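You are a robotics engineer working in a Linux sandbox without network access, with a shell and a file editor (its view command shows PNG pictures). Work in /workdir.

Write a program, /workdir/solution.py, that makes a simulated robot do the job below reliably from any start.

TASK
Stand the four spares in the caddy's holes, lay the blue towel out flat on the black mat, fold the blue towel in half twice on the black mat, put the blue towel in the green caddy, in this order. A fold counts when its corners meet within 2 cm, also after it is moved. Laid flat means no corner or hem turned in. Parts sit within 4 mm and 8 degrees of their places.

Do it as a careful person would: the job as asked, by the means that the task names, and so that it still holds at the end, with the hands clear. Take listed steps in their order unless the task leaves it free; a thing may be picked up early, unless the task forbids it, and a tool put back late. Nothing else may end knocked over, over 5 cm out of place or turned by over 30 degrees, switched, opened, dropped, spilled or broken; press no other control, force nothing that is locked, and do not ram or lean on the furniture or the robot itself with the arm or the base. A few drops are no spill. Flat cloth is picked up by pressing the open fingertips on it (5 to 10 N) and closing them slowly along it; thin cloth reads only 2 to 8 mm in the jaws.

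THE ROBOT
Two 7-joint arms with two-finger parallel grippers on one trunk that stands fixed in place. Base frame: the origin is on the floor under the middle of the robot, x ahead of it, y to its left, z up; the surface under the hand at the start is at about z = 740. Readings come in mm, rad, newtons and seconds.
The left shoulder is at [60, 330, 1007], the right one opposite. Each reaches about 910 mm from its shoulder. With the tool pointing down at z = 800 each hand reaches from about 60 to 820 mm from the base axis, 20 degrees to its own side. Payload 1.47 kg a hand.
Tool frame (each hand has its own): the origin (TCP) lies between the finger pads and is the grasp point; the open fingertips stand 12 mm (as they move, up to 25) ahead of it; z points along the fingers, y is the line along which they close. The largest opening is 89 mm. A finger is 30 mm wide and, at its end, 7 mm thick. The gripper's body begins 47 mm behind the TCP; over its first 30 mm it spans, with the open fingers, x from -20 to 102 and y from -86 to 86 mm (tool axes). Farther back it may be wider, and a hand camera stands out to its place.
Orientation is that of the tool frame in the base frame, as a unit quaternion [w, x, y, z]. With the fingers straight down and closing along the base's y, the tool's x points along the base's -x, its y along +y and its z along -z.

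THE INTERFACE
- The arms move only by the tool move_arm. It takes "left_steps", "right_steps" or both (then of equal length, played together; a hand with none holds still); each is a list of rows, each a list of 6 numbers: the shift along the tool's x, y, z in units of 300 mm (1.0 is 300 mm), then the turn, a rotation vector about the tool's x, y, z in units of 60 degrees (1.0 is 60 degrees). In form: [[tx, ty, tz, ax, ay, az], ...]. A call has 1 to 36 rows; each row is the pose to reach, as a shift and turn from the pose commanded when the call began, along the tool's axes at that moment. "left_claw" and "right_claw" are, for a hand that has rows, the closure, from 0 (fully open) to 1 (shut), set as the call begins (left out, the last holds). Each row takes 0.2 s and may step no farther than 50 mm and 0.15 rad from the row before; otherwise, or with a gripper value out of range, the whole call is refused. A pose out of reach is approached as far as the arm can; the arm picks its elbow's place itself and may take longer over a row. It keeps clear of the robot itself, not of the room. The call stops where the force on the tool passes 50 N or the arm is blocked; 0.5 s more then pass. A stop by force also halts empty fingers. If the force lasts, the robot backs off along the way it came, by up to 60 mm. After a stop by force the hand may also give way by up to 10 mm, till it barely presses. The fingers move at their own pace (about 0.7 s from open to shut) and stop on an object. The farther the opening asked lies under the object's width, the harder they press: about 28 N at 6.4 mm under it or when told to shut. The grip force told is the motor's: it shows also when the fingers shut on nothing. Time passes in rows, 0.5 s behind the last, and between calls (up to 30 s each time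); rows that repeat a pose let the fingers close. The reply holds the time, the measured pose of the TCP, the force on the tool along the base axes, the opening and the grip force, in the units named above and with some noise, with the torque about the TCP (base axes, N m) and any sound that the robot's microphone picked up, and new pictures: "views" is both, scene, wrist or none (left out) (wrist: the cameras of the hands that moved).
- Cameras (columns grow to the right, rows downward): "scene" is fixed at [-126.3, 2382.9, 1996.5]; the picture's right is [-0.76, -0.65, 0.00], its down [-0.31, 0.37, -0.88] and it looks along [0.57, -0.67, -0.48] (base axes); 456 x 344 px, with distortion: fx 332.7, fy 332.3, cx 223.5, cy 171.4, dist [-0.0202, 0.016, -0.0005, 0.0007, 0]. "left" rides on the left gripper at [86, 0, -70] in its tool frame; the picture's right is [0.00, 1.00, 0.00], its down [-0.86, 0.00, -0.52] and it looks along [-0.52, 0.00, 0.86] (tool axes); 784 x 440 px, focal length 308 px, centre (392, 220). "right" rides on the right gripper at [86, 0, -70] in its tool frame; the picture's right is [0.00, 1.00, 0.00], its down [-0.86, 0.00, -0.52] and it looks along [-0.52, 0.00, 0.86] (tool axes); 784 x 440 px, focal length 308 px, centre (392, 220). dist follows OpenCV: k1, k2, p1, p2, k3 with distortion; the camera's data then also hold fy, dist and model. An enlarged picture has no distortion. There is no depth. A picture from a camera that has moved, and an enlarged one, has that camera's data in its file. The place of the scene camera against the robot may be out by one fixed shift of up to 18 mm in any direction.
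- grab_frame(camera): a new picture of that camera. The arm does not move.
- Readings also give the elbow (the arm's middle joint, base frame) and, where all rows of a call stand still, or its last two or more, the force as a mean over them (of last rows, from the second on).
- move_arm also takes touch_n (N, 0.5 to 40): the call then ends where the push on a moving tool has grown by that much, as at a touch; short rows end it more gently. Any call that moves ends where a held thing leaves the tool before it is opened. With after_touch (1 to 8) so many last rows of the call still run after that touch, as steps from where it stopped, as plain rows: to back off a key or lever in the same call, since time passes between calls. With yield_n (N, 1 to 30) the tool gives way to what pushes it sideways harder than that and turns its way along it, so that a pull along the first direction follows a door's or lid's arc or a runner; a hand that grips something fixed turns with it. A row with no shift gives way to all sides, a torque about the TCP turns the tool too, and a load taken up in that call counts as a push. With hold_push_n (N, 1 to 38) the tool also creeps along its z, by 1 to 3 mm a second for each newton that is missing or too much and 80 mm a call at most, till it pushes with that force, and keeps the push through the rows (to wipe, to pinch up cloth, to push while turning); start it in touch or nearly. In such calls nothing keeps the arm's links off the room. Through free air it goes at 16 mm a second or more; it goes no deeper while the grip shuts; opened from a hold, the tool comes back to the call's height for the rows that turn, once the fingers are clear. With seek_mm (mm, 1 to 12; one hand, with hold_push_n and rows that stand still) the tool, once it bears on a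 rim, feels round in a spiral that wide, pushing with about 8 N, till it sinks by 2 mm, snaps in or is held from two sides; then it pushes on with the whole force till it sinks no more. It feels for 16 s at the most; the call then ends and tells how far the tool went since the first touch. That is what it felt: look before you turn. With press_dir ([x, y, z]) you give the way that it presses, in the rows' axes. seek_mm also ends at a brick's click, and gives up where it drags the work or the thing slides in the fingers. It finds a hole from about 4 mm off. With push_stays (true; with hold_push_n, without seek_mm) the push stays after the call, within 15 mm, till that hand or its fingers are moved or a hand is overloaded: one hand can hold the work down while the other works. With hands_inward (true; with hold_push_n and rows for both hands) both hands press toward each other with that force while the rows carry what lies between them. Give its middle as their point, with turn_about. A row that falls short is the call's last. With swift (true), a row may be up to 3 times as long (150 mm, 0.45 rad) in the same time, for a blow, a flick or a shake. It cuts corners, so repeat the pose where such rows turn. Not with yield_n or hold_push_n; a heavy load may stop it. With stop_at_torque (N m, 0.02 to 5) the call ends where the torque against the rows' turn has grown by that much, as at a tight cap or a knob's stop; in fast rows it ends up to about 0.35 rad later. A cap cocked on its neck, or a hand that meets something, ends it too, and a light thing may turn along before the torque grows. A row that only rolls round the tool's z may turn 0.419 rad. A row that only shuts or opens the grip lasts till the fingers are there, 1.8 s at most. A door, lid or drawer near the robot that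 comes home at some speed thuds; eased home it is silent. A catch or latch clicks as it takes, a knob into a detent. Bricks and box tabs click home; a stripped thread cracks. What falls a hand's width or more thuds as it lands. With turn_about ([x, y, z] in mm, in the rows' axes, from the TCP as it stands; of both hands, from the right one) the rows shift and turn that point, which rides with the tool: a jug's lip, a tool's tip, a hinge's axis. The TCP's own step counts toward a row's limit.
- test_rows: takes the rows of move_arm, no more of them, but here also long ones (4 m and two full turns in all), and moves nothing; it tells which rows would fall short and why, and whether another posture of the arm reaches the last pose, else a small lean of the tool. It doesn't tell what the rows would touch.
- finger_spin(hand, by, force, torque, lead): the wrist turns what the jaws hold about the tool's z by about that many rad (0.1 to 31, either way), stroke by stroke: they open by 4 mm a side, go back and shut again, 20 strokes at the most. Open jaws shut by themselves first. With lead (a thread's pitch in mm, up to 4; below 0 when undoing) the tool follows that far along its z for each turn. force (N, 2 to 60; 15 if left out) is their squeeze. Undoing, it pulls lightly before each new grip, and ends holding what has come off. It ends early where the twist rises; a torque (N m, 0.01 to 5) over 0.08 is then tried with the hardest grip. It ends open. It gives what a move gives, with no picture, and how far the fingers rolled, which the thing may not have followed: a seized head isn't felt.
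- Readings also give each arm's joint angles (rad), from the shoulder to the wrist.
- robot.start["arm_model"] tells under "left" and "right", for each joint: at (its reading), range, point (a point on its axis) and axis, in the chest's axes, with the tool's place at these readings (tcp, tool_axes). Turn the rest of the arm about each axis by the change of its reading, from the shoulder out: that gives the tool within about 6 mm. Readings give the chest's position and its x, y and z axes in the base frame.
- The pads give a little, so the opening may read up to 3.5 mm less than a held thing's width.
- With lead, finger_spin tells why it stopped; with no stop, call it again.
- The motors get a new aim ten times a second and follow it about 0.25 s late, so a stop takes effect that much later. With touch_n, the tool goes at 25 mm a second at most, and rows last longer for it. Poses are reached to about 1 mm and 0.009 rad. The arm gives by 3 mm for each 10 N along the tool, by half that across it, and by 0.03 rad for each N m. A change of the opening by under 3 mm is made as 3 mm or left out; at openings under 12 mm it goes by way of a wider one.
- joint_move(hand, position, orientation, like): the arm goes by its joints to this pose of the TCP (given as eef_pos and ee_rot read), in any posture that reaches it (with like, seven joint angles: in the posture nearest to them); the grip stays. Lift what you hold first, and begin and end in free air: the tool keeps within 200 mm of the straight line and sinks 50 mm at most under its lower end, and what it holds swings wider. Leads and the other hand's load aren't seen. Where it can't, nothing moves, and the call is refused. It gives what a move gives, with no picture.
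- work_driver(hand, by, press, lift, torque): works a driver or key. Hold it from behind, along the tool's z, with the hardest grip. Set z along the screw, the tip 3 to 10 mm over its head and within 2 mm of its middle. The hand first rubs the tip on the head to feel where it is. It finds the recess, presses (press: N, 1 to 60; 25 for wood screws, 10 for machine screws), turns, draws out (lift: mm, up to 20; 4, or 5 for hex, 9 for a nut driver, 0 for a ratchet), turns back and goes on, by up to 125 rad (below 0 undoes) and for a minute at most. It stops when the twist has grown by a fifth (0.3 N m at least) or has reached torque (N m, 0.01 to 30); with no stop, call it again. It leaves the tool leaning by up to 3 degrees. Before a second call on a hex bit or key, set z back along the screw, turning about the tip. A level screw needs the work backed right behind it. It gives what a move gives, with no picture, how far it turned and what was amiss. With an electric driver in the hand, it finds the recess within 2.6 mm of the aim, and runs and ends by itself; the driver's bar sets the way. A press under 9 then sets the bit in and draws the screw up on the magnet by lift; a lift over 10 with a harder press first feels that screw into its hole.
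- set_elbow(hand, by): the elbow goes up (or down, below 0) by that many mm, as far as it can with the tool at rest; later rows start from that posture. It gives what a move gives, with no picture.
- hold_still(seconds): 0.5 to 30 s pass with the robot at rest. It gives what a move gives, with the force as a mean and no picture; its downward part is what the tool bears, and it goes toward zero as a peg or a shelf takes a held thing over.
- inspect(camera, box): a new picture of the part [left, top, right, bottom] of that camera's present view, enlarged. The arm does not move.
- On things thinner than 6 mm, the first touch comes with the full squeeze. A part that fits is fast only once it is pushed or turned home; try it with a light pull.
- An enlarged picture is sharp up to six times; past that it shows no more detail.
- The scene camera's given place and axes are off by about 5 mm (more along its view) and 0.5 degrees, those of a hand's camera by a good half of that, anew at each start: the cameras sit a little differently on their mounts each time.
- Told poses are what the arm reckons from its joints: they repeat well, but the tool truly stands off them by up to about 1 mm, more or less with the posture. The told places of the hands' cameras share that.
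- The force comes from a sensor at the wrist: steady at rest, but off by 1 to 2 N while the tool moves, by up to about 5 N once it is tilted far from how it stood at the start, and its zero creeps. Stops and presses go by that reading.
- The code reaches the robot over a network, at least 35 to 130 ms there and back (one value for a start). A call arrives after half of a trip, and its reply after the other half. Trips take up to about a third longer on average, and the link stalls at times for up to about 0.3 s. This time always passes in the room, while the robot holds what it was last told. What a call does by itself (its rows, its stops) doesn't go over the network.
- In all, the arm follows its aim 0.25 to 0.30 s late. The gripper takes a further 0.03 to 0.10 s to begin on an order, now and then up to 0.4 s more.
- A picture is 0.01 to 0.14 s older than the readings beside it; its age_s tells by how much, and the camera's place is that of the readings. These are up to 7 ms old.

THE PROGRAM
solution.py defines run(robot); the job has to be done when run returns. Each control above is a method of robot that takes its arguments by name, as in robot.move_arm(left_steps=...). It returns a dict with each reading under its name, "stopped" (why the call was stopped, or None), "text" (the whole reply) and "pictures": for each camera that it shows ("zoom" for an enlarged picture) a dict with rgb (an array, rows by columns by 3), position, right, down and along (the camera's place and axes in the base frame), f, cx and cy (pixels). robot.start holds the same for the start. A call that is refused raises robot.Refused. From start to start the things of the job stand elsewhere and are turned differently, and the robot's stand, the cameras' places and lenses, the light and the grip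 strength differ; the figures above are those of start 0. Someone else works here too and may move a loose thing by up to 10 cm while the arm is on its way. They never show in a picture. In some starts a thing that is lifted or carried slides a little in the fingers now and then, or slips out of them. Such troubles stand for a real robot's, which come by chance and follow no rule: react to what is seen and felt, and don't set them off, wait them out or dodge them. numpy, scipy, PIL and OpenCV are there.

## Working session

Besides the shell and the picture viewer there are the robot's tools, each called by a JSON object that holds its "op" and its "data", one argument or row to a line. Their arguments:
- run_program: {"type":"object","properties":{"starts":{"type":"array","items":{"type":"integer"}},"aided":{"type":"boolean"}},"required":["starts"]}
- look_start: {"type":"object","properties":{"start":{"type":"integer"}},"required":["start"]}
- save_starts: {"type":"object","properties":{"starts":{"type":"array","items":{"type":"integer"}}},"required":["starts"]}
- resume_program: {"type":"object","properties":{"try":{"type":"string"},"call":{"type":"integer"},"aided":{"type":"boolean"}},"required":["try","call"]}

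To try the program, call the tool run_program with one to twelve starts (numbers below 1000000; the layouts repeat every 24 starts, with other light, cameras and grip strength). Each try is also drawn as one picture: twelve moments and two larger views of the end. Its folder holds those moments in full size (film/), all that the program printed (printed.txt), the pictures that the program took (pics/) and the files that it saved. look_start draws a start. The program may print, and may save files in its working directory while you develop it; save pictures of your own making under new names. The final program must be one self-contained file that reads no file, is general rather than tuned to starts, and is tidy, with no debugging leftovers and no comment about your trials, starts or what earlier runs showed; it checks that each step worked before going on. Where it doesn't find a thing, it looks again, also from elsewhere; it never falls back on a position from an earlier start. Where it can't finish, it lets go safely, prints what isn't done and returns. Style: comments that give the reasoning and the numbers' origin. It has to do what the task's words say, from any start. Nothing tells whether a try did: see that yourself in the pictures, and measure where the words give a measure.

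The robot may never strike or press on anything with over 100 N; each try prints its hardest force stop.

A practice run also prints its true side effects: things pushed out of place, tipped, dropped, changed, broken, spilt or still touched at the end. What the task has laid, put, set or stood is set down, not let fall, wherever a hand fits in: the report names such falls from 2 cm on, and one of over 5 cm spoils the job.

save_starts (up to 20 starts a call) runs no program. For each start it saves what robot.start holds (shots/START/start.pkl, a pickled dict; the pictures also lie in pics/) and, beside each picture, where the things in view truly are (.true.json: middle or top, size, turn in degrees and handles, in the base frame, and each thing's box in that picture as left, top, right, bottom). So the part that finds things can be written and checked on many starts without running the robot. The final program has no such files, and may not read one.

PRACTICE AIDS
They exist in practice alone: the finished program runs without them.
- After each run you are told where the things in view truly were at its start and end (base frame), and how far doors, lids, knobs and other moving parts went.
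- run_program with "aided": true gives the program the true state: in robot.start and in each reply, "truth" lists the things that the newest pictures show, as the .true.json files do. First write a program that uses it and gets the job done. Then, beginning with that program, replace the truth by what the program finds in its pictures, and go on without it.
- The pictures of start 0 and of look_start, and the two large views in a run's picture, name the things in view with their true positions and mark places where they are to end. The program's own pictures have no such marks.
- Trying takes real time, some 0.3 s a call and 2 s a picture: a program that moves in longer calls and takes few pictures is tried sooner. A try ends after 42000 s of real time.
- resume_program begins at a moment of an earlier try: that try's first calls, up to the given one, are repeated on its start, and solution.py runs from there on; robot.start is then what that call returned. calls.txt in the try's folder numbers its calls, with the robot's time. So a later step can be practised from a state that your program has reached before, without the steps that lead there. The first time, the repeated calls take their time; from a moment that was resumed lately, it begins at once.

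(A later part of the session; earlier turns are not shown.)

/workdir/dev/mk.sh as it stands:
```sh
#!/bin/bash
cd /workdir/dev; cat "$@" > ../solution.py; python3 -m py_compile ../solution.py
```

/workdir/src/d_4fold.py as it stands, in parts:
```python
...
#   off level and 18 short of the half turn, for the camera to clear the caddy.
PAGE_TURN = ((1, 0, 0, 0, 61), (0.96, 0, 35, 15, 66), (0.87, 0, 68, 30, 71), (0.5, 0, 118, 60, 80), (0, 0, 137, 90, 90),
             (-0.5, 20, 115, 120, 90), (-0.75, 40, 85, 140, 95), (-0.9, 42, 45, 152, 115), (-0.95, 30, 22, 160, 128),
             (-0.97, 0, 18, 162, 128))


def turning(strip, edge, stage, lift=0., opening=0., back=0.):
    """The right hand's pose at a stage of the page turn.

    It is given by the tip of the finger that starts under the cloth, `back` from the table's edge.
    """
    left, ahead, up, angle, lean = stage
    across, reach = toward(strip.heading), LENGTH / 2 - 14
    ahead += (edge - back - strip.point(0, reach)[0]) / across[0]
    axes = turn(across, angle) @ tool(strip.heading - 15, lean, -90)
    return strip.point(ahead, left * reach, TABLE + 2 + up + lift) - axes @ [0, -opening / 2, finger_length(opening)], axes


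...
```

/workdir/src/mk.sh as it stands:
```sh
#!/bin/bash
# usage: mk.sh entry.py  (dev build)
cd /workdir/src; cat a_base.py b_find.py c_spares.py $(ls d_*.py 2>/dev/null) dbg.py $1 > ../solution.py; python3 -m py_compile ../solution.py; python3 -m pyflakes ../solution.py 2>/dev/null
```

```bash
cd /workdir/src; cat dbg.py; for f in t2 t6 e2 e3; do echo "## $f"; cat $f.py; done; ls ../runs | tail -30; ls ../dev
```

```text
# ---- development hooks
import time, pickle
np.set_printoptions(precision=1, suppress=True, linewidth=200)
TRUTH = {}; DBG = dict(n=0, calls=0, elbow=0, t0=time.time(), verbose=False, rig=None, log=[])
def dbg_truth(reply, count=0):
    DBG['calls'] += count
    for t in reply.get('truth', None) or []:
        TRUTH[t['name'] + ('T' if 'top' in t else '')] = t
def dbg_call(rig, control):
    DBG['rig'] = rig; DBG['calls'] += 1; dbg_truth(rig.reply)
    e = rig.reply['right_elbow'][1]
    if e < -385 and e < DBG['elbow'] - 3: DBG['elbow'] = e; note('ELBOW', e, rig.position('right'))
    if DBG['verbose']: note(control, *[(rig.position(h), rig.opening(h), np.round(rig.reply[h + '_joint angles'], 1).tolist()) for h in HANDS], str(rig.stopped)[:60])
def say(*a):
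    print('%.0f' % (DBG['rig'].reply['clock'] if DBG['rig'] else 0), *[round(float(x), 1) if isinstance(x, (float, np.floating)) else x for x in a])
def note(*a):
    with open('notes.txt', 'a') as f: print('%.0f #%d' % (DBG['rig'].reply['clock'] if DBG['rig'] else 0, DBG['calls']), *[round(float(x), 1) if isinstance(x, (float, np.floating)) else x for x in a], file=f)
def corners():
    t = TRUTH.get('blue towel'); return t and np.array(t['own_corners'])
def towel(tag=''):
    c = corners()
    if c is not None: note('TOWEL', tag, c.astype(int).tolist(), int(TRUTH['blue towel']['top_z']))
def keep(view, name='', marks=(), lines=(), true=True):
    o = np.ascontiguousarray(view.rgb.clip(0, 255).astype(np.uint8)[:, :, ::-1])
    for p in marks: cv2.circle(o, tuple(map(int, view.pixels(p))), 4, (0, 255, 255), 1)
    for l in lines: cv2.polylines(o, [view.pixels(l).astype(np.int32)], True, (0, 255, 0), 1)
    if true and corners() is not None:
        for i, p in enumerate(corners()):
            q = tuple(map(int, np.clip(view.pixels(p), -99, 999))); cv2.circle(o, q, 2, (0, 0, 255), 1); cv2.putText(o, str(i), (q[0] + 4, q[1]), 0, 0.45, (0, 0, 255))
    DBG['n'] += 1; cv2.putText(o, '%d %s t=%.0f' % (DBG['n'], name, DBG['rig'].reply['clock'] if DBG['rig'] else 0), (10, 22), 0, 0.7, (0, 255, 0), 2)
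    cv2.imwrite('top%03d.png' % DBG['n'], o)
    DBG['log'].append((name, view.eye, view.axes, view.rgb.clip(0, 255).astype(np.uint8), dict(TRUTH), (view.focal, view.middle)))
def scene(name='', at=(590, -20, 950.), size=330):
    robot = DBG['rig'].robot
    if 'sview' not in DBG:
        p = robot.start.get('pictures', {}).get('scene')
        if p is None: p = robot.grab_frame(camera='scene')['pictures']['scene']; DBG['calls'] += 1
        DBG['sview'] = View(p)
    v = DBG['sview']; u = v.pixels(at); k = v.focal * size / distance(at, v.eye)
    r = robot.inspect(camera='scene', box=[int(u[0] - k * 1.3), int(u[1] - k), int(min(456, u[0] + k * 1.3)), int(u[1] + k)]); dbg_truth(r, 1); keep(View(r['pictures']['zoom']), name); towel(name)
def dbg_end():
    pickle.dump(DBG['log'], open('log.pkl', 'wb')); say('real', time.time() - DBG['t0'])
ARM={'left': {'at': [0.47717, -0.08604, 0.0384, 2.06123, 0.00349, 1.16658, -2.62759], 'range': [[-3.05433, 3.05433], [-2.02458, 2.05949], [-3.05433, 3.05433], [-0.05236, 3.15905], [-3.05433, 3.05433], [-1.65806, 3.10669], [-3.05433, 3.05433]], 'point': [[60.0, 330.0, 0.0], [60.0, 330.0, 0.0], [37.6, 341.6, 291.9], [83.2, 315.8, 296.4], [383.8, 145.7, 232.9], [383.8, 145.7, 232.9], [449.9, 108.4, 135.8]], 'axis': [[0.0, 0.0, -1.0], [0.4592, 0.8883, 0.0], [0.0763, -0.0394, -0.9963], [0.4928, 0.8701, 0.0033], [-0.8005, 0.4519, 0.3936], [0.4916, 0.8708, 0.0], [0.0002, -0.0002, 1.0]], 'slides': [False, False, False, False, False, False, False], 'tcp': [449.9, 108.4, -14.0], 'tool_axes': [[-1.0, 0.0, 0.0002], [0.0, 1.0, 0.0002], [-0.0002, 0.0002, -1.0]]}, 'right': {'at': [-1.53135, -0.50702, 1.34809, 1.95913, 0.51103, 1.33884, 2.79846], 'range': [[-3.05433, 3.05433], [-2.02458, 2.05949], [-3.05433, 3.05433], [-0.05236, 3.15905], [-3.05433, 3.05433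], [-1.65806, 3.10669], [-3.05433, 3.05433]], 'point': [[60.0, -330.0, 0.0], [60.0, -330.0, 0.0], [54.4, -187.8, 256.1], [105.9, -195.9, 261.8], [447.2, -277.6, 248.2], [447.2, -277.6, 248.2], [518.7, -302.8, 151.1]], 'axis': [[0.0, 0.0, 1.0], [0.9992, 0.0395, 0.0], [-0.0192, 0.4852, 0.8742], [0.1871, 0.8606, -0.4736], [0.9163, -0.3267, -0.2318], [0.3364, 0.9417, 0.0024], [-0.001, 0.003, -1.0]], 'slides': [False, False, False, False, False, False, False], 'tcp': [518.5, -302.4, 1.3], 'tool_axes': [[-1.0, -0.0001, 0.001], [-0.0001, 1.0, 0.003], [-0.001, 0.003, -1.0]]}, 'chest': [0.1, -0.1, 1007.1]}
def dbg_start(robot):
    robot.start.setdefault('arm_model', ARM); robot.start.setdefault('chest position', ARM['chest']); dbg_truth(robot.start)

def resumed(robot, setup=None):
    rig = Rig(robot); DBG['rig'] = rig
    if setup:
        note('SETUP', repr(setup))
        rig.shift = {h: np.array(v) for h, v in setup['shift'].items()}; rig.gains = {h: np.array(v) for h, v in setup['gains'].items()}
        return rig, Bench(Box(np.array(setup['mat'][0]), *setup['mat'][1:]), 480.)
    rig.reply = robot.hold_still(seconds=0.5); rig.grip(HANDS, WIDE); DBG['calls'] += 3
    robot.start['pictures'] = {h: robot.grab_frame(camera=h)['pictures'][h] for h in HANDS}
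    return rig, set_up(rig)
LAYOUTS={0: [450, 108, 993], 1: [438, 150, 1000], 2: [380, 98, 1082], 3: [454, 89, 1003], 4: [451, 103, 1027], 5: [446, 125, 1059], 6: [432, 165, 1026], 7: [434, 160, 1036], 8: [382, 90, 1074], 9: [366, 138, 1079], 10: [382, 84, 1070], 11: [492, 89, 1039], 12: [376, 108, 1070], 13: [372, 124, 1080], 14: [446, 123, 1058], 15: [440, 145, 1003], 16: [383, 84, 1084], 17: [445, 127, 1018], 18: [451, 103, 1027], 19: [452, 99, 1052], 20: [442, 136, 1036], 21: [448, 115, 980], 22: [384, 78, 1083], 23: [438, 149, 1040]}
def layout(robot): return min(LAYOUTS, key=lambda k: distance(LAYOUTS[k], robot.start['left_eef_pos']))

def resumed_any(robot):
    """SETUPS: {clock: (name, setup)}"""
    name, setup = SETUPS[min(SETUPS, key=lambda c: abs(c - robot.start['clock']))]
    DBG['name'] = name; return resumed(robot, setup)

def show_grips(shape, grips):
    p = 'top%03d.png' % DBG['n']; o = cv2.imread(p); P = lambda q: tuple(map(int, shape.view.pixels(q)))
    for h, (q, R) in grips.items():
        q = at_height(q, CLOTH)
        for sg in (1, -1): cv2.line(o, P(q + sg * 24 * R[:, 1] + 15 * R[:, 0]), P(q + sg * 24 * R[:, 1] - 15 * R[:, 0]), (255, 0, 255), 2)
    cv2.imwrite(p, o)

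def zoom(rig, hand, name, box=(232, 100, 552, 340)):
    r = rig.robot.inspect(camera=hand, box=list(box)); dbg_truth(r, 1); keep(View(r['pictures']['zoom'], rig.shift[hand], rig.gains[hand]), name); towel(name)
def gaps(tag):
    c = corners()
    if c is None: return
    pairs = ((0, 1), (2, 3)) if tag == 'fold1' else list(combinations(range(4), 2))
    g = max(distance(c[a], c[b]) for a, b in pairs); h = max(distance(c[a, :2], c[b, :2]) for a, b in pairs)
    if tag == 'fold1' and g > 150: g = max(distance(c[a], c[b]) for a, b in ((0, 3), (1, 2)))
    note('GAP', tag, g, h, (c - c.mean(0)).astype(int).tolist()); DBG.setdefault('gaps', []).append('%s %d/%d' % (tag, g, h))
## t2
def run(robot):
    rig = Rig(robot)
    try:
        mat = set_up(rig)
        say('left', stand_spares(rig, mat))
    finally: dbg_end()
## t6
def run(robot):
    rig = Rig(robot); steps = []
    try:
        bench = set_up(rig); note('edge', bench.edge)
        left = stand_spares(rig, bench.mat)
        note('SPARES DONE', left)
        if left: say('left', left)
        stow_towel(rig, bench, steps)
    except Setback as e: say('SETBACK', e)
    finally: say(DBG.get('areas'), DBG.get('gaps'), steps[-1:]); dbg_end()
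## e2
def run(robot):
    rig, bench = resumed_any(robot); steps = []
    try: stow_towel(rig, bench, steps)
    except Setback as e: say('SETBACK', e)
    finally: say(DBG.get('areas'), DBG.get('gaps'), steps[-1:]); dbg_end()
## e3
def pat(rig, p, force, wait):
    axes = tool(0, 10); pose = touching(p, axes, 0)
    rig.move({'right': [raised(pose, 100), raised(pose, 30)]}, 0)
    rig.move({'right': raised(pose, 0)}, step=5, touch_n=3)
    rig.play({'right': [rig.pose('right')] * wait}, hold_push_n=force)
    rig.rise('right', 40); keep(rig.view('right'), 'pat'); towel('pat %d %d' % (force, wait))
def run(robot):
    rig, bench = resumed_any(robot)
    try:
        shape = look_at_towel(rig, bench.mat)
        pile = fold_again(rig, bench, fold_once(rig, bench, shape))
        c = corners().mean(0)
        pat(rig, c + [8, 12, 0], 8, 5)
        pat(rig, c + [8, 12, 0], 20, 25)
        pat(rig, c + [14, 28, 0], 20, 10)
        pat(rig, c + [0, 0, 0], 20, 10)
    except Setback as e: say('SETBACK', e)
    finally: say(DBG.get('gaps')); dbg_end()
057_start4
057_start5
057_start6
057_start7
057_start8
057_start9
058_start15
059_start15
060_start15
061_start15
062_start11
062_start12
062_start14
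062_start15
062_start16
062_start17
062_start18
062_start19
062_start20
062_start21
062_start22
062_start23
063_start18
064_start18
065_start18
066_start18
067_start18
068_start18
069_start18
070_start18
both.sh
c1.py
c2.py
c3.py
c4.py
crop.py
cz.py
e1.py
e10.py
e11.py
e12.py
e13.py
e14.py
e15.py
e16.py
e17.py
e18.py
e19.py
e2.py
e20.py
e21.py
e22.py
e23.py
e24.py
e25.py
e26.py
e27.py
e28.py
e29.py
e3.py
e30.py
e31.py
e32.py
e33.py
e4.py
e5.py
e6.py
e7.py
e8.py
e9.py
fm.py
k1.py
k2.py
k3.py
k4.py
k5.py
k6.py
k7.py
k8.py
lg.py
lib0.py
lib1.py
lib2.py
m1.py
m2.py
m3.py
m4.py
mk.sh
mock.py
old_d1_air.py
old_d2_air.py
old_d2_pleat.py
pin.py
pol.py
sh.py
sim.py
tc.py
te.py
tp.py
tv.py
viz.py
```

```bash
cd /workdir/src; python3 - <<'P'
import re
s=open('d_4fold.py').read()
old=s[s.index('PAGE_TURN = ('):s.index('def turning')]
new='''PAGE_TURN = ((1, 0, 0, 0, 61), (0.96, 0, 35, 15, 66), (0.87, 0, 68, 30, 71), (0.5, 0, 118, 60, 80), (0, 0, 137, 90, 90),
             (-0.5, 9, 118, 120, 90), (-0.75, 18, 88, 140, 95), (-0.9, 22, 52, 152, 115), (-0.95, 12, 26, 160, 128),
             (-0.97, 0, 18, 162, 128))


'''
s=s.replace(old,new); open('d_4fold.py','w').write(s)
P
grep -n "turning\|def page\|interp" ../runs/06[5-9]_start18/solution.py | head -30; ls ../runs/069_start18 | head -30; for s in 21 20 23 15 17; do echo "== $s"; grep -n "SETBACK\|seated\|first touch\|seek" ../runs/062_start$s/notes.txt | head -24 | cut -c1-170; done
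```

```text
../runs/065_start18/solution.py:890:        self.outline = np.array([np.interp(np.arange(along[-1]), along, column) for column in points.T]).T
../runs/065_start18/solution.py:1249:    end = np.interp(span, [220, 320, 390], [290, 240, 215])
../runs/065_start18/solution.py:1251:    rig.move(abreast(rig, base, span, (end - 90, 60, 8), (end, 34, np.interp(end, [195, 290], [5, 30]))), step=25)
../runs/065_start18/solution.py:1392:        rig.move({'right': [pose(angle, np.interp(angle, [0, 90, 130, 180], [15, 0, 0, -32]), np.interp(angle, [120, 180], [0, 16])) for angle in angles]}, step=20)
../runs/066_start18/solution.py:890:        self.outline = np.array([np.interp(np.arange(along[-1]), along, column) for column in points.T]).T
../runs/066_start18/solution.py:1249:    end = np.interp(span, [220, 320, 390], [290, 240, 215])
../runs/066_start18/solution.py:1251:    rig.move(abreast(rig, base, span, (end - 90, 60, 8), (end, 34, np.interp(end, [195, 290], [5, 30]))), step=25)
../runs/066_start18/solution.py:1392:        rig.move({'right': [pose(angle, np.interp(angle, [0, 90, 130, 180], [15, 0, 0, -32]), np.interp(angle, [120, 180], [0, 16])) for angle in angles]}, step=20)
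../runs/067_start18/solution.py:890:        self.outline = np.array([np.interp(np.arange(along[-1]), along, column) for column in points.T]).T
../runs/067_start18/solution.py:1249:    end = np.interp(span, [220, 320, 390], [290, 240, 215])
../runs/067_start18/solution.py:1251:    rig.move(abreast(rig, base, span, (end - 90, 60, 8), (end, 34, np.interp(end, [195, 290], [5, 30]))), step=25)
../runs/067_start18/solution.py:1370:        axes = turn(across, angle) @ tool(heading, np.interp(angle, [0, 90, 130, 180], [61, 90, 90, 122]), -90)
../runs/067_start18/solution.py:1391:        rig.move({'right': [pose(angle, np.interp(angle, [120, 180], [0, 16])) for angle in angles]}, step=20)
../runs/068_start18/solution.py:890:        self.outline = np.array([np.interp(np.arange(along[-1]), along, column) for column in points.T]).T
../runs/068_start18/solution.py:1249:    end = np.interp(span, [220, 320, 390], [290, 240, 215])
../runs/068_start18/solution.py:1251:    rig.move(abreast(rig, base, span, (end - 90, 60, 8), (end, 34, np.interp(end, [195, 290], [5, 30]))), step=25)
../runs/068_start18/solution.py:1367:        lean = np.interp(angle, [0, 90, 130, 180], [61, 90, 90, 128])
../runs/068_start18/solution.py:1368:        roll = np.interp(angle, [0, 140, 180], [0, 140, 162])
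../runs/068_start18/solution.py:1372:        point += np.interp(angle, [100, 150, 180], [0, DBG.get('lead', 22), 0]) * across
../runs/068_start18/solution.py:1386:        rig.move({'right': [pose(angle, np.interp(angle, [120, 180], [0, 18])) for angle in angles]}, step=20)
../runs/069_start18/solution.py:905:        self.outline = np.array([np.interp(np.arange(along[-1]), along, column) for column in points.T]).T
../runs/069_start18/solution.py:1401:def turning(strip, edge, angle, lift=0., opening=0., back=0.):
../runs/069_start18/solution.py:1411:    tip += (reach * (toward(angle)[0] - 1) * along + np.interp(angle, [100, 150, 180], [0, 22, 0]) * across
../runs/069_start18/solution.py:1412:            + (0.85 * reach * toward(angle)[1] + np.interp(angle, [120, 180], [0, 18]) + lift) * UP)
../runs/069_start18/solution.py:1415:    lean = np.interp(angle, [0, 90, 130, 180], [61, 90, 90, 128])
../runs/069_start18/solution.py:1416:    axes = turn(across, np.interp(angle, [0, 140, 180], [0, 140, 162])) @ tool(strip.heading - 15, lean, -90)
../runs/069_start18/solution.py:1423:        return turning(strip, edge, 0, lift, opening, back)
../runs/069_start18/solution.py:1448:        rig.move({'right': [turning(strip, bench.edge, angle, back=back) for angle in (*range(15, 166, 15), 173, 180)]}, step=20)
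calls.txt
film
film.png
log.pkl
notes.txt
pics
printed.txt
solution.py
top001.png
top002.png
top003.png
top004.png
top005.png
top006.png
top007.png
top008.png
top009.png
top010.png
top011.png
top012.png
top013.png
top014.png
top015.png
top016.png
== 21
3:39 #25 first touch tube spanner [ -0.2  -0.2 -28. ] 22.1
4:42 #29 seated tube spanner (array([ -0.4,  -0.2, -29. ]), False, 0.0)
5:212 #147 first touch grease pot [  0.4  -0.3 -27.8] 40.8
6:216 #151 seated grease pot (array([  0.5,  -2.1, -29. ]), False, 0.8333336656180804)
8:237 #166 first touch plug carton [ -0.1   0.7 -28.4] 23.9
9:241 #170 seated plug carton (array([  0.5,   0.1, -29. ]), False, 0.5077469374524874)
10:262 #184 first touch oil phial [  0.6   0.6 -28. ] 32.0
11:266 #188 seated oil phial (array([  0.3,   0.6, -29. ]), False, 0.5422451318651721)
== 20
2:56 #40 first touch tube spanner [  0.5  -0.5 -28. ] 21.1
3:59 #44 seated tube spanner (array([ -0.4,  -0.7, -29. ]), False, 0.0)
4:80 #58 first touch grease pot [  0.2   0.1 -27.9] 40.3
5:84 #62 seated grease pot (array([  0.1,  -0.7, -29. ]), False, 0.39396498509923417)
6:104 #76 first touch plug carton [ 0.7  1.1 -2.3] 24.1
7:121 #77 seek [ 1.5 -0.7 -7.4] 
8:172 #114 first touch plug carton [-0.1  1.2 -2.3] 23.8
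9:189 #115 seek [ 2.   1.9 -8.8] 
10:257 #165 first touch plug carton [ 0.2 -0.3 -1.9] 23.8
11:266 #166 seek [  0.6  -0.  -28.9]  it sank and bears again, or is held from two sides; the commanded pos
12:270 #170 seated plug carton (array([ -1. ,  -0.3, -29. ]), False, 0.30994697099607704)
14:292 #185 first touch oil phial [ -0.4  -0.4 -28.1] 31.7
15:296 #189 seated oil phial (array([ -0.4,  -1.9, -29. ]), False, 0.7229950891948708)
== 23
3:38 #25 first touch tube spanner [ -0.1  -0.3 -28.2] 22.1
4:41 #29 seated tube spanner (array([ -1.1,  -1.3, -29. ]), False, 0.0)
7:81 #58 first touch grease pot [ 0.1  0.4 -4.6] 40.3
8:100 #59 seek [ -1.9  -2.6 -28.5] 
9:104 #63 seated grease pot (array([ -2.7,  -3.1, -29. ]), False, 0.3602236064721808)
11:126 #79 first touch plug carton [  0.2   0.1 -28.2] 24.0
12:130 #83 seated plug carton (array([ -0.7,  -1. , -29. ]), False, 0.3524666745541455)
13:150 #97 first touch oil phial [ -0.4  -0.2 -28.1] 32.0
14:154 #101 seated oil phial (array([ -0.5,  -0.6, -29. ]), False, 0.6183088514823765)
== 15
2:37 #25 first touch tube spanner [  0.5  -0.5 -27.8] 21.8
3:41 #29 seated tube spanner (array([ -0.3,  -0.4, -29. ]), False, 0.0)
4:81 #56 first touch grease pot [  0.1  -0.  -28.2] 40.3
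5:85 #60 seated grease pot (array([ -0. ,  -1.1, -29. ]), False, 0.4261398888079161)
7:106 #76 first touch plug carton [ 0.7  0.4 -2.3] 23.7
8:112 #77 seek [  1.2  -0.4 -28.2]  it sank and bears again, or is held from two sides; the commanded pos
9:115 #81 seated plug carton (array([  0.7,  -1.5, -29. ]), False, 0.3520149278750103)
10:136 #95 first touch oil phial [  0.1   0.  -28. ] 31.8
11:140 #99 seated oil phial (array([  0.2,  -0.6, -29. ]), False, 0.7363270954894708)
61:405 #222 SETBACK a move was stopped (stopped in row 2 (right hand): the held thing left the tool; the commanded pose is now the measured one)
== 17
3:40 #25 first touch tube spanner [ -0.1  -0.3 -28.3] 21.8
4:44 #29 seated tube spanner (array([ -0.8,  -0.7, -29. ]), False, 0.0)
6:67 #44 first touch grease pot [ 0.4 -0.2 -4.1] 40.3
7:86 #45 seek [ -4.4  -0.8 -28.7] 
8:90 #49 seated grease pot (array([ -5.4,  -1.2, -29. ]), False, 0.3514874436992632)
10:121 #70 first touch plug carton [ 0.5  0.2 -2.5] 23.7
11:140 #71 seek [  0.6   0.3 -37.1] 
12:144 #75 seated plug carton (array([ -0.9,  -1.1, -29. ]), False, 0.20637140409831278)
14:168 #90 first touch oil phial [  0.2   0.1 -28. ] 32.0
15:171 #94 seated oil phial (array([  0.5,  -0.7, -29. ]), False, 4.592285476108085)
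```

```bash
cd /workdir/src; ./mk.sh t6.py
```

```text
(no output)
```

{"op": "run_program", "data": {
  "starts": [21,20,23,15,17,0,1,2,3,4,5,6],
  "aided": true
}}

```text
start 21: the program ran to its end; ended at 666 s after 354 calls; force stops 0; side effects: none; picture: runs/071_start21/film.png
truly, at the start (base frame, mm): grease pot middle [597.0, -22.0, 770.0], turned -73.0 degrees; oil phial middle [684.0, -98.0, 785.0], turned -107.0 degrees; plug carton middle [639.0, -207.0, 780.0], turned -96.0 degrees; tube spanner middle [749.0, -205.0, 778.0], turned -53.0 degrees; blue towel middle [727.0, 218.0, 759.0], its own corners [[699.0, 221.0, 741.0], [672.0, 152.0, 765.0], [665.0, 182.0, 772.0], [830.0, 277.0, 741.0]], 23% lying open; black mat top [690.0, -85.0, 743.0], turned -90.0 degrees; green caddy top [648.0, -405.0, 744.0], turned -90.0 degrees
truly, at the end (base frame, mm): grease pot middle [796.0, -342.0, 771.0], turned -83.0 degrees; oil phial middle [795.0, -392.0, 786.0], turned -117.0 degrees; plug carton middle [796.0, -434.0, 781.0], turned -90.0 degrees; tube spanner middle [796.0, -475.0, 779.0], turned -84.0 degrees; blue towel middle [630.0, -407.0, 751.0], its own corners [[704.0, -467.0, 753.0], [722.0, -457.0, 753.0], [718.0, -462.0, 748.0], [719.0, -457.0, 745.0]], 25% lying open; black mat top [690.0, -85.0, 743.0], turned -90.0 degrees; green caddy top [648.0, -405.0, 744.0], turned -90.0 degrees; green caddy middle [675.0, -405.0, 757.0], turned -90.0 degrees
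Trying again: the grease pot is not between the fingers.
Trying again: the grease pot is not between the fingers.
666 [24, 32, 51, 42, 32, 25, 38, 46, 77, 103] ['fold1 10/10', 'fold2 16/15', 'in 20/20'] ['put in the caddy']
666 real 1944.1

start 20: the program ran to its end; ended at 1570 s after 848 calls; force stops 0; side effects: none; picture: runs/071_start20/film.png
truly, at the start (base frame, mm): grease pot middle [593.0, -143.0, 770.0], turned -111.0 degrees; oil phial middle [715.0, -130.0, 785.0], turned -65.0 degrees; plug carton middle [743.0, -186.0, 780.0], turned -61.0 degrees; tube spanner middle [590.0, -204.0, 778.0], turned -57.0 degrees; blue towel middle [727.0, 218.0, 759.0], its own corners [[699.0, 221.0, 741.0], [672.0, 152.0, 765.0], [665.0, 182.0, 772.0], [830.0, 277.0, 741.0]], 23% lying open; black mat top [690.0, -85.0, 743.0], turned -90.0 degrees; green caddy top [648.0, -405.0, 744.0], turned -90.0 degrees; green caddy middle [675.0, -405.0, 757.0], turned -90.0 degrees
truly, at the end (base frame, mm): grease pot middle [796.0, -340.0, 771.0], turned -123.0 degrees; oil phial middle [795.0, -391.0, 786.0], turned -76.0 degrees; plug carton middle [817.0, -219.0, 755.0], turned -105.0 degrees; tube spanner middle [795.0, -474.0, 779.0], turned -87.0 degrees; blue towel middle [626.0, -401.0, 751.0], its own corners [[700.0, -466.0, 751.0], [701.0, -458.0, 757.0], [713.0, -465.0, 745.0], [713.0, -444.0, 748.0]], 25% lying open; black mat top [690.0, -85.0, 743.0], turned -90.0 degrees; green caddy top [648.0, -405.0, 744.0], turned -90.0 degrees; green caddy middle [675.0, -405.0, 757.0], turned -90.0 degrees
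Trying again: a move was stopped (stopped in row 3 (right hand): the held thing left the tool; the commanded pose is now the measured one).
Trying again: the plug carton no longer stands where it stood.
Trying again: the plug carton is not between the fingers.
Trying again: the plug carton no longer stands where it stood.
Trying again: the plug carton is not between the fingers.
Trying again: the plug carton no longer stands where it stood.
Trying again: the plug carton is not between the fingers.
Trying again: the plug carton is not between the fingers.
Trying again: the plug carton is not between the fingers.
Trying again: the plug carton no longer stands where it stood.
Trying again: the plug carton no longer stands where it stood.
Trying again: the plug carton is not between the fingers.
Trying again: the plug carton no longer stands where it stood.
324 left ['plug carton']
1570 [24, 26, 47, 78, 83, 79, 84, 92, 84, 82, 93, 82, 87, 86, 86, 92, 105, 94, 105, 91, 105, 93, 106, 94, 105] ['fold1 28/28', 'fold2 27/27', 'in 25/25'] ['put in the caddy']
1570 real 4092.4

start 23: the program ran to its end; ended at 494 s after 278 calls; force stops 0; side effects: none; picture: runs/071_start23/film.png
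truly, at the start (base frame, mm): grease pot middle [605.0, -60.0, 770.0], turned -112.0 degrees; oil phial middle [683.0, -120.0, 785.0], turned -62.0 degrees; plug carton middle [679.0, -190.0, 780.0], turned -114.0 degrees; tube spanner middle [659.0, -234.0, 778.0], turned -102.0 degrees; blue towel middle [727.0, 218.0, 759.0], its own corners [[699.0, 221.0, 741.0], [672.0, 152.0, 765.0], [665.0, 182.0, 772.0], [830.0, 277.0, 741.0]], 23% lying open; black mat top [690.0, -85.0, 743.0], turned -90.0 degrees; green caddy top [648.0, -405.0, 744.0], turned -90.0 degrees; green caddy middle [675.0, -405.0, 757.0], turned -90.0 degrees
truly, at the end (base frame, mm): grease pot middle [793.0, -341.0, 771.0], turned -119.0 degrees; oil phial middle [793.0, -391.0, 786.0], turned -73.0 degrees; plug carton middle [794.0, -434.0, 781.0], turned -180.0 degrees; tube spanner middle [794.0, -474.0, 779.0], turned -173.0 degrees; blue towel middle [618.0, -405.0, 752.0], its own corners [[695.0, -474.0, 746.0], [694.0, -472.0, 745.0], [694.0, -461.0, 745.0], [701.0, -452.0, 745.0]], 23% lying open; black mat top [690.0, -85.0, 743.0], turned -90.0 degrees; green caddy top [646.0, -405.0, 744.0], turned -90.0 degrees; green caddy middle [673.0, -405.0, 757.0], turned -90.0 degrees
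Trying again: the plug carton is not between the fingers.
Trying again: the left hand did not reach [ 591.   49. 1113.].
Trying again: the left hand did not reach [540. -85. 872.].
494 [24, 31, 56, 45, 69, 105] ['fold1 8/5', 'fold2 21/21', 'in 22/22'] ['put in the caddy']
494 real 1386.4

start 15: the program ran to its end; ended at 533 s after 250 calls; force stops 0; side effects: none; picture: runs/071_start15/film.png
truly, at the start (base frame, mm): grease pot middle [712.0, -32.0, 770.0], turned -89.0 degrees; oil phial middle [611.0, -135.0, 785.0], turned -79.0 degrees; plug carton middle [726.0, -142.0, 780.0], turned -99.0 degrees; tube spanner middle [703.0, -223.0, 778.0], turned -125.0 degrees; blue towel middle [727.0, 218.0, 759.0], its own corners [[699.0, 221.0, 741.0], [672.0, 152.0, 765.0], [665.0, 182.0, 772.0], [830.0, 277.0, 741.0]], 23% lying open; black mat top [690.0, -85.0, 743.0], turned -90.0 degrees; green caddy top [648.0, -405.0, 744.0], turned -90.0 degrees; green caddy middle [675.0, -405.0, 757.0], turned -90.0 degrees
truly, at the end (base frame, mm): grease pot middle [795.0, -343.0, 771.0], turned -100.0 degrees; oil phial middle [794.0, -392.0, 786.0], turned -90.0 degrees; plug carton middle [793.0, -435.0, 781.0], turned -90.0 degrees; tube spanner middle [793.0, -475.0, 779.0], turned -144.0 degrees; blue towel middle [644.0, 59.0, 762.0], its own corners [[587.0, 11.0, 762.0], [606.0, 128.0, 770.0], [618.0, 160.0, 743.0], [737.0, -23.0, 744.0]], 27% lying open; black mat top [690.0, -85.0, 743.0], turned -90.0 degrees; green caddy middle [674.0, -406.0, 757.0], turned -90.0 degrees
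Trying again: the left hand did not reach [583. 121. 802.].
Trying again: the left hand did not reach [594. 128. 802.].
Trying again: the left hand did not reach [598. 126. 802.].
Trying again: the left hand did not reach [600. 124. 802.].
Trying again: the left hand did not reach [582. 122. 802.].
Trying again: the left hand did not reach [595. 128. 802.].
Trying again: the left hand did not reach [599. 126. 802.].
Trying again: a move was stopped (stopped in row 17 (left hand): the arm was blocked (arm near the other arm); the commanded pose is now the measured one).
Trying again: the left hand did not reach [584. 122. 802.].
Trying again: the left hand did not reach [595. 127. 802.].
Trying again: the left hand did not reach [597. 126. 802.].
Trying again: the left hand did not reach [601. 123. 802.].
Trying again: the left hand did not reach [582. 122. 802.].
Trying again: the left hand did not reach [584. 119. 802.].
Trying again: the left hand did not reach [599. 127. 802.].
Trying again: a move was stopped (stopped in row 17 (left hand): the arm was blocked (arm near the other arm); the commanded pose is now the measured one).
Trying again: the left hand did not reach [583. 122. 802.].
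Trying again: the left hand did not reach [593. 127. 802.].
Trying again: the left hand did not reach [598. 126. 802.].
Trying again: a move was stopped (stopped in row 18 (left hand): the arm was blocked (arm near the other arm); the commanded pose is now the measured one).
Trying again: the left hand did not reach [581. 122. 802.].
Trying again: the left hand did not reach [584. 119. 802.].
Trying again: the left hand did not reach [595. 125. 802.].
Trying again: the left hand did not reach [603. 124. 802.].
Trying again: the left hand did not reach [585. 123. 802.].
Trying again: the left hand did not reach [594. 127. 802.].
Trying again: the left hand did not reach [598. 126. 802.].
Trying again: a move was stopped (stopped in row 17 (left hand): the arm was blocked (arm near the other arm); the commanded pose is now the measured one).
Trying again: the left hand did not reach [582. 122. 802.].
533 SETBACK the towel would not lie flat
533 [23, 27, 28, 28, 28, 28, 27, 27, 28, 28, 28, 28, 28, 28, 28, 28, 28, 28, 28, 28, 28, 28, 27, 28, 28, 28, 27, 28, 28, 27] None []
533 real 555.8

start 17: the program ran to its end; ended at 1228 s after 628 calls; force stops 0; side effects: shop towel on the floor; picture: runs/071_start17/film.png
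truly, at the start (base frame, mm): grease pot middle [589.0, -27.0, 770.0], turned -93.0 degrees; oil phial middle [714.0, -96.0, 785.0], turned -78.0 degrees; plug carton middle [695.0, -189.0, 780.0], turned -120.0 degrees; tube spanner middle [689.0, -240.0, 778.0], turned -114.0 degrees; blue towel middle [727.0, 218.0, 759.0], its own corners [[699.0, 221.0, 741.0], [672.0, 152.0, 765.0], [665.0, 182.0, 772.0], [830.0, 277.0, 741.0]], 23% lying open; black mat top [690.0, -85.0, 743.0], turned -90.0 degrees; green caddy top [648.0, -405.0, 744.0], turned -90.0 degrees
truly, at the end (base frame, mm): grease pot middle [795.0, -340.0, 771.0], turned -103.0 degrees; oil phial middle [795.0, -390.0, 786.0], turned -88.0 degrees; plug carton middle [796.0, -433.0, 781.0], turned -90.0 degrees; tube spanner middle [796.0, -474.0, 779.0], turned 167.0 degrees; blue towel middle [393.0, -308.0, 9.0], its own corners [[526.0, -156.0, 16.0], [435.0, -309.0, 1.0], [260.0, -467.0, 9.0], [268.0, -350.0, 25.0]], 48% lying open; black mat top [690.0, -85.0, 743.0], turned -90.0 degrees; green caddy top [648.0, -405.0, 744.0], turned -90.0 degrees; green caddy middle [675.0, -405.0, 757.0], turned -90.0 degrees
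Trying again: the left hand has no cloth in it.
Trying again: the left hand has no cloth in it.
Trying again: a move was stopped (stopped in row 1 (left hand): the held thing left the tool; the commanded pose is now the measured one).
Trying again: a move was stopped (stopped in row 1 (left hand): the held thing left the tool; the commanded pose is now the measured one).
Trying again: the right hand has no cloth in it.
Trying again: the right arm was stopped (stopped (left hand): the held thing left the tool; the commanded pose is now the measured one).
1228 SETBACK the towel is not to be seen
1228 [24, 25, 33, 67, 41, 72, 73, 77, 75, 73, 76, 84, 77, 72, 75, 77, 75, 71, 74, 76, 80, 81, 80, 68, 71, 69] None []
1228 real 3656.2

start 0: the program ran to its end; ended at 869 s after 460 calls; force stops 0; side effects: none; picture: runs/071_start0/film.png
truly, at the start (base frame, mm): grease pot middle [671.0, -43.0, 770.0], turned -97.0 degrees; oil phial middle [623.0, -106.0, 785.0], turned -69.0 degrees; plug carton middle [727.0, -104.0, 780.0], turned -80.0 degrees; tube spanner middle [583.0, -192.0, 778.0], turned -89.0 degrees; blue towel middle [727.0, 218.0, 759.0], its own corners [[699.0, 221.0, 741.0], [672.0, 152.0, 765.0], [665.0, 182.0, 772.0], [830.0, 277.0, 741.0]], 23% lying open; black mat top [690.0, -85.0, 743.0], turned -90.0 degrees; green caddy top [648.0, -405.0, 744.0], turned -90.0 degrees; green caddy middle [675.0, -405.0, 757.0], turned -90.0 degrees
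truly, at the end (base frame, mm): grease pot middle [795.0, -341.0, 771.0], turned -117.0 degrees; oil phial middle [795.0, -391.0, 786.0], turned -79.0 degrees; plug carton middle [795.0, -433.0, 781.0], turned -90.0 degrees; tube spanner middle [795.0, -475.0, 779.0], turned -120.0 degrees; blue towel middle [628.0, -404.0, 751.0], its own corners [[717.0, -460.0, 745.0], [716.0, -459.0, 748.0], [716.0, -464.0, 749.0], [703.0, -459.0, 755.0]], 24% lying open; black mat top [690.0, -85.0, 743.0], turned -90.0 degrees; green caddy top [648.0, -405.0, 744.0], turned -90.0 degrees; green caddy middle [675.0, -405.0, 757.0], turned -90.0 degrees
Trying again: the fold came out 183 by 148 mm.
Trying again: the right hand has no cloth in it.
Trying again: the left hand has no cloth in it.
Trying again: the left hand has no cloth in it.
869 [23, 31, 56, 95, 103, 88, 104, 28, 26, 33, 30, 30, 29, 72, 103] ['fold1 12/8', 'fold2 25/25', 'fold1 13/8', 'fold2 14/13', 'in 17/14'] ['put in the caddy']
869 real 2480.8

start 1: the program ran to its end; ended at 516 s after 279 calls; force stops 0; side effects: none; picture: runs/071_start1/film.png
truly, at the start (base frame, mm): grease pot middle [620.0, -47.0, 770.0], turned -89.0 degrees; oil phial middle [707.0, -102.0, 785.0], turned -69.0 degrees; plug carton middle [709.0, -173.0, 780.0], turned -66.0 degrees; tube spanner middle [586.0, -175.0, 778.0], turned -71.0 degrees; blue towel middle [727.0, 218.0, 759.0], its own corners [[699.0, 221.0, 741.0], [672.0, 152.0, 765.0], [665.0, 182.0, 772.0], [830.0, 277.0, 741.0]], 23% lying open; black mat top [690.0, -85.0, 743.0], turned -90.0 degrees; green caddy top [648.0, -405.0, 744.0], turned -90.0 degrees
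truly, at the end (base frame, mm): grease pot middle [796.0, -340.0, 771.0], turned -100.0 degrees; oil phial middle [796.0, -390.0, 786.0], turned -80.0 degrees; plug carton middle [796.0, -433.0, 781.0], turned -90.0 degrees; tube spanner middle [794.0, -474.0, 779.0], turned -101.0 degrees; blue towel middle [629.0, -409.0, 751.0], its own corners [[718.0, -466.0, 748.0], [706.0, -462.0, 751.0], [718.0, -453.0, 745.0], [720.0, -451.0, 746.0]], 25% lying open; black mat top [690.0, -85.0, 743.0], turned -90.0 degrees; green caddy top [648.0, -405.0, 744.0], turned -90.0 degrees; green caddy middle [675.0, -405.0, 757.0], turned -90.0 degrees
515 [24, 25, 52, 45, 47, 75, 104] ['fold1 7/6', 'fold2 15/14', 'in 18/17'] ['put in the caddy']
515 real 1485.8

start 2: the program ran to its end; ended at 512 s after 270 calls; force stops 0; side effects: none; picture: runs/071_start2/film.png
truly, at the start (base frame, mm): grease pot middle [667.0, 8.0, 770.0], turned -114.0 degrees; oil phial middle [695.0, -90.0, 785.0], turned -99.0 degrees; plug carton middle [683.0, -198.0, 780.0], turned -113.0 degrees; tube spanner middle [627.0, -121.0, 778.0], turned -95.0 degrees; blue towel middle [727.0, 218.0, 759.0], its own corners [[699.0, 221.0, 741.0], [672.0, 152.0, 765.0], [665.0, 182.0, 772.0], [830.0, 277.0, 741.0]], 23% lying open; black mat top [690.0, -85.0, 743.0], turned -90.0 degrees; green caddy top [648.0, -405.0, 744.0], turned -90.0 degrees; green caddy middle [675.0, -405.0, 757.0], turned -90.0 degrees
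truly, at the end (base frame, mm): grease pot middle [796.0, -341.0, 771.0], turned -124.0 degrees; oil phial middle [795.0, -391.0, 786.0], turned -109.0 degrees; plug carton middle [795.0, -434.0, 781.0], turned -90.0 degrees; tube spanner middle [796.0, -475.0, 779.0], turned -125.0 degrees; blue towel middle [632.0, -402.0, 750.0], its own corners [[704.0, -466.0, 753.0], [721.0, -453.0, 751.0], [719.0, -461.0, 747.0], [721.0, -454.0, 745.0]], 25% lying open; black mat top [690.0, -85.0, 743.0], turned -90.0 degrees; green caddy top [648.0, -405.0, 744.0], turned -90.0 degrees; green caddy middle [675.0, -405.0, 757.0], turned -90.0 degrees
Trying again: the plug carton did not go into its hole.
Trying again: the plug carton did not go into its hole.
511 [24, 29, 70, 105] ['fold1 12/9', 'fold2 17/13', 'in 22/21'] ['put in the caddy']
511 real 1151.2

start 3: the program ran to its end; ended at 1509 s after 730 calls; force stops 0; side effects: none; picture: runs/071_start3/film.png
truly, at the start (base frame, mm): grease pot middle [676.0, -16.0, 770.0], turned -111.0 degrees; oil phial middle [718.0, -226.0, 785.0], turned -101.0 degrees; plug carton middle [743.0, -152.0, 780.0], turned -83.0 degrees; tube spanner middle [608.0, -121.0, 778.0], turned -63.0 degrees; blue towel middle [727.0, 218.0, 759.0], its own corners [[699.0, 221.0, 741.0], [672.0, 152.0, 765.0], [665.0, 182.0, 772.0], [830.0, 277.0, 741.0]], 23% lying open; black mat top [690.0, -85.0, 743.0], turned -90.0 degrees; green caddy top [648.0, -405.0, 744.0], turned -90.0 degrees; green caddy middle [675.0, -405.0, 757.0], turned -90.0 degrees
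truly, at the end (base frame, mm): grease pot middle [795.0, -342.0, 771.0], turned -126.0 degrees; oil phial middle [794.0, -391.0, 786.0], turned -101.0 degrees; plug carton middle [795.0, -433.0, 781.0], turned -90.0 degrees; tube spanner middle [796.0, -474.0, 779.0], turned -95.0 degrees; blue towel middle [649.0, -85.0, 745.0], its own corners [[777.0, -262.0, 744.0], [548.0, -239.0, 760.0], [523.0, 86.0, 748.0], [775.0, 94.0, 744.0]], 100% lying open; black mat top [690.0, -85.0, 743.0], turned -90.0 degrees; green caddy top [648.0, -405.0, 744.0], turned -90.0 degrees; green caddy middle [675.0, -405.0, 757.0], turned -90.0 degrees
Trying again: a move was stopped (stopped in row 3 (right hand): the held thing left the tool; the commanded pose is now the measured one).
Trying again: a move was stopped (stopped in row 3 (right hand): the held thing left the tool; the commanded pose is now the measured one).
Trying again: a move was stopped (stopped in row 1 (left hand): the held thing left the tool; the commanded pose is now the measured one).
1509 SETBACK the towel would not lie flat
1509 [23, 31, 42, 67, 81, 95, 92, 82, 81, 84, 83, 84, 83, 84, 84, 84, 84, 83, 83, 81, 84, 85, 84, 82, 85, 85, 83, 101, 95, 86] None []
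1509 real 4670.0

start 4: the program ran to its end; ended at 2472 s after 1193 calls; force stops 0; side effects: none; picture: runs/071_start4/film.png
truly, at the start (base frame, mm): grease pot middle [662.0, -25.0, 770.0], turned -92.0 degrees; oil phial middle [657.0, -200.0, 785.0], turned -98.0 degrees; plug carton middle [725.0, -171.0, 780.0], turned -102.0 degrees; tube spanner middle [599.0, -175.0, 778.0], turned -108.0 degrees; blue towel middle [727.0, 218.0, 759.0], its own corners [[699.0, 221.0, 741.0], [672.0, 152.0, 765.0], [665.0, 182.0, 772.0], [830.0, 277.0, 741.0]], 23% lying open; black mat top [690.0, -85.0, 743.0], turned -90.0 degrees; green caddy top [648.0, -405.0, 744.0], turned -90.0 degrees
truly, at the end (base frame, mm): grease pot middle [796.0, -341.0, 771.0], turned -102.0 degrees; oil phial middle [795.0, -392.0, 786.0], turned -109.0 degrees; plug carton middle [795.0, -433.0, 781.0], turned -90.0 degrees; tube spanner middle [795.0, -475.0, 779.0], turned -139.0 degrees; blue towel middle [641.0, -37.0, 748.0], its own corners [[707.0, -236.0, 760.0], [540.0, -120.0, 754.0], [685.0, 185.0, 762.0], [524.0, 35.0, 757.0]], 54% lying open; black mat top [690.0, -85.0, 743.0], turned -90.0 degrees; green caddy top [648.0, -405.0, 744.0], turned -90.0 degrees; green caddy middle [675.0, -405.0, 757.0], turned -90.0 degrees
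Trying again: the corner at the edge could not be gripped.
Trying again: a move was stopped (stopped in row 1 (left hand): the held thing left the tool; the commanded pose is now the measured one).
2472 SETBACK the towel would not lie flat
2472 [24, 44, 60, 69, 75, 79, 78, 80, 81, 81, 80, 81, 79, 56, 68, 80, 105, 93, 106, 40, 31, 34, 54, 92, 93, 92, 91, 89, 91, 88, 59, 80, 105, 85, 104, 92, 84, 81, 102, 89, 105, 86, 87, 57, 82, 80, 104, 87, 86] ['fold1 15/13'] []
2472 real 7367.7

start 5: the program ran to its end; ended at 1491 s after 743 calls; force stops 0; side effects: none; picture: runs/071_start5/film.png
truly, at the start (base frame, mm): grease pot middle [641.0, -32.0, 770.0], turned -106.0 degrees; oil phial middle [735.0, -223.0, 785.0], turned -78.0 degrees; plug carton middle [659.0, -211.0, 780.0], turned -124.0 degrees; tube spanner middle [610.0, -180.0, 778.0], turned -96.0 degrees; blue towel middle [727.0, 218.0, 759.0], its own corners [[699.0, 221.0, 741.0], [672.0, 152.0, 765.0], [665.0, 182.0, 772.0], [830.0, 277.0, 741.0]], 23% lying open; black mat top [690.0, -85.0, 743.0], turned -90.0 degrees; green caddy top [648.0, -405.0, 744.0], turned -90.0 degrees; green caddy middle [675.0, -405.0, 757.0], turned -90.0 degrees
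truly, at the end (base frame, mm): grease pot middle [795.0, -340.0, 771.0], turned -116.0 degrees; oil phial middle [795.0, -390.0, 786.0], turned -79.0 degrees; plug carton middle [795.0, -434.0, 781.0], turned -90.0 degrees; tube spanner middle [795.0, -475.0, 779.0], turned -126.0 degrees; blue towel middle [626.0, -68.0, 746.0], its own corners [[519.0, 116.0, 744.0], [694.0, 82.0, 758.0], [709.0, -247.0, 746.0], [508.0, -235.0, 752.0]], 81% lying open; black mat top [690.0, -85.0, 743.0], turned -90.0 degrees; green caddy top [648.0, -405.0, 744.0], turned -90.0 degrees; green caddy middle [675.0, -405.0, 757.0], turned -90.0 degrees
Trying again: a move was stopped (stopped in row 3 (right hand): the held thing left the tool; the commanded pose is now the measured one).
Trying again: a move was stopped (stopped in row 1 (right hand): the held thing left the tool; the commanded pose is now the measured one).
1491 SETBACK the towel would not lie flat
1491 [24, 33, 52, 57, 78, 55, 91, 91, 101, 88, 85, 84, 54, 82, 82, 56, 81, 103, 86, 82, 48, 69, 54, 86, 57, 83, 83, 57, 75, 102] None []
1491 real 4562.1

start 6: the program ran to its end; ended at 981 s after 495 calls; force stops 0; side effects: none; picture: runs/071_start6/film.png
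truly, at the start (base frame, mm): grease pot middle [555.0, -72.0, 770.0], turned -118.0 degrees; oil phial middle [700.0, -113.0, 785.0], turned -92.0 degrees; plug carton middle [671.0, -229.0, 780.0], turned -71.0 degrees; tube spanner middle [614.0, -135.0, 778.0], turned -111.0 degrees; blue towel middle [727.0, 218.0, 759.0], its own corners [[699.0, 221.0, 741.0], [672.0, 152.0, 765.0], [665.0, 182.0, 772.0], [830.0, 277.0, 741.0]], 23% lying open; black mat top [690.0, -85.0, 743.0], turned -90.0 degrees; green caddy top [648.0, -405.0, 744.0], turned -90.0 degrees
truly, at the end (base frame, mm): grease pot middle [796.0, -341.0, 771.0], turned -126.0 degrees; oil phial middle [796.0, -390.0, 786.0], turned -102.0 degrees; plug carton middle [794.0, -433.0, 781.0], turned -90.0 degrees; tube spanner middle [796.0, -474.0, 779.0], turned -141.0 degrees; blue towel middle [620.0, -401.0, 753.0], its own corners [[699.0, -445.0, 756.0], [698.0, -433.0, 755.0], [691.0, -457.0, 779.0], [700.0, -443.0, 762.0]], 24% lying open; black mat top [690.0, -85.0, 743.0], turned -90.0 degrees; green caddy top [648.0, -405.0, 744.0], turned -90.0 degrees; green caddy middle [675.0, -405.0, 757.0], turned -90.0 degrees
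Trying again: the left hand has no cloth in it.
Trying again: the corner at the edge could not be gripped.
981 [23, 40, 49, 73, 32, 47, 57, 99, 103, 91, 104, 50, 97, 91, 104] ['fold1 7/6', 'fold1 39/15', 'fold2 42/23', 'in 34/25'] ['put in the caddy']
981 real 2817.6
```

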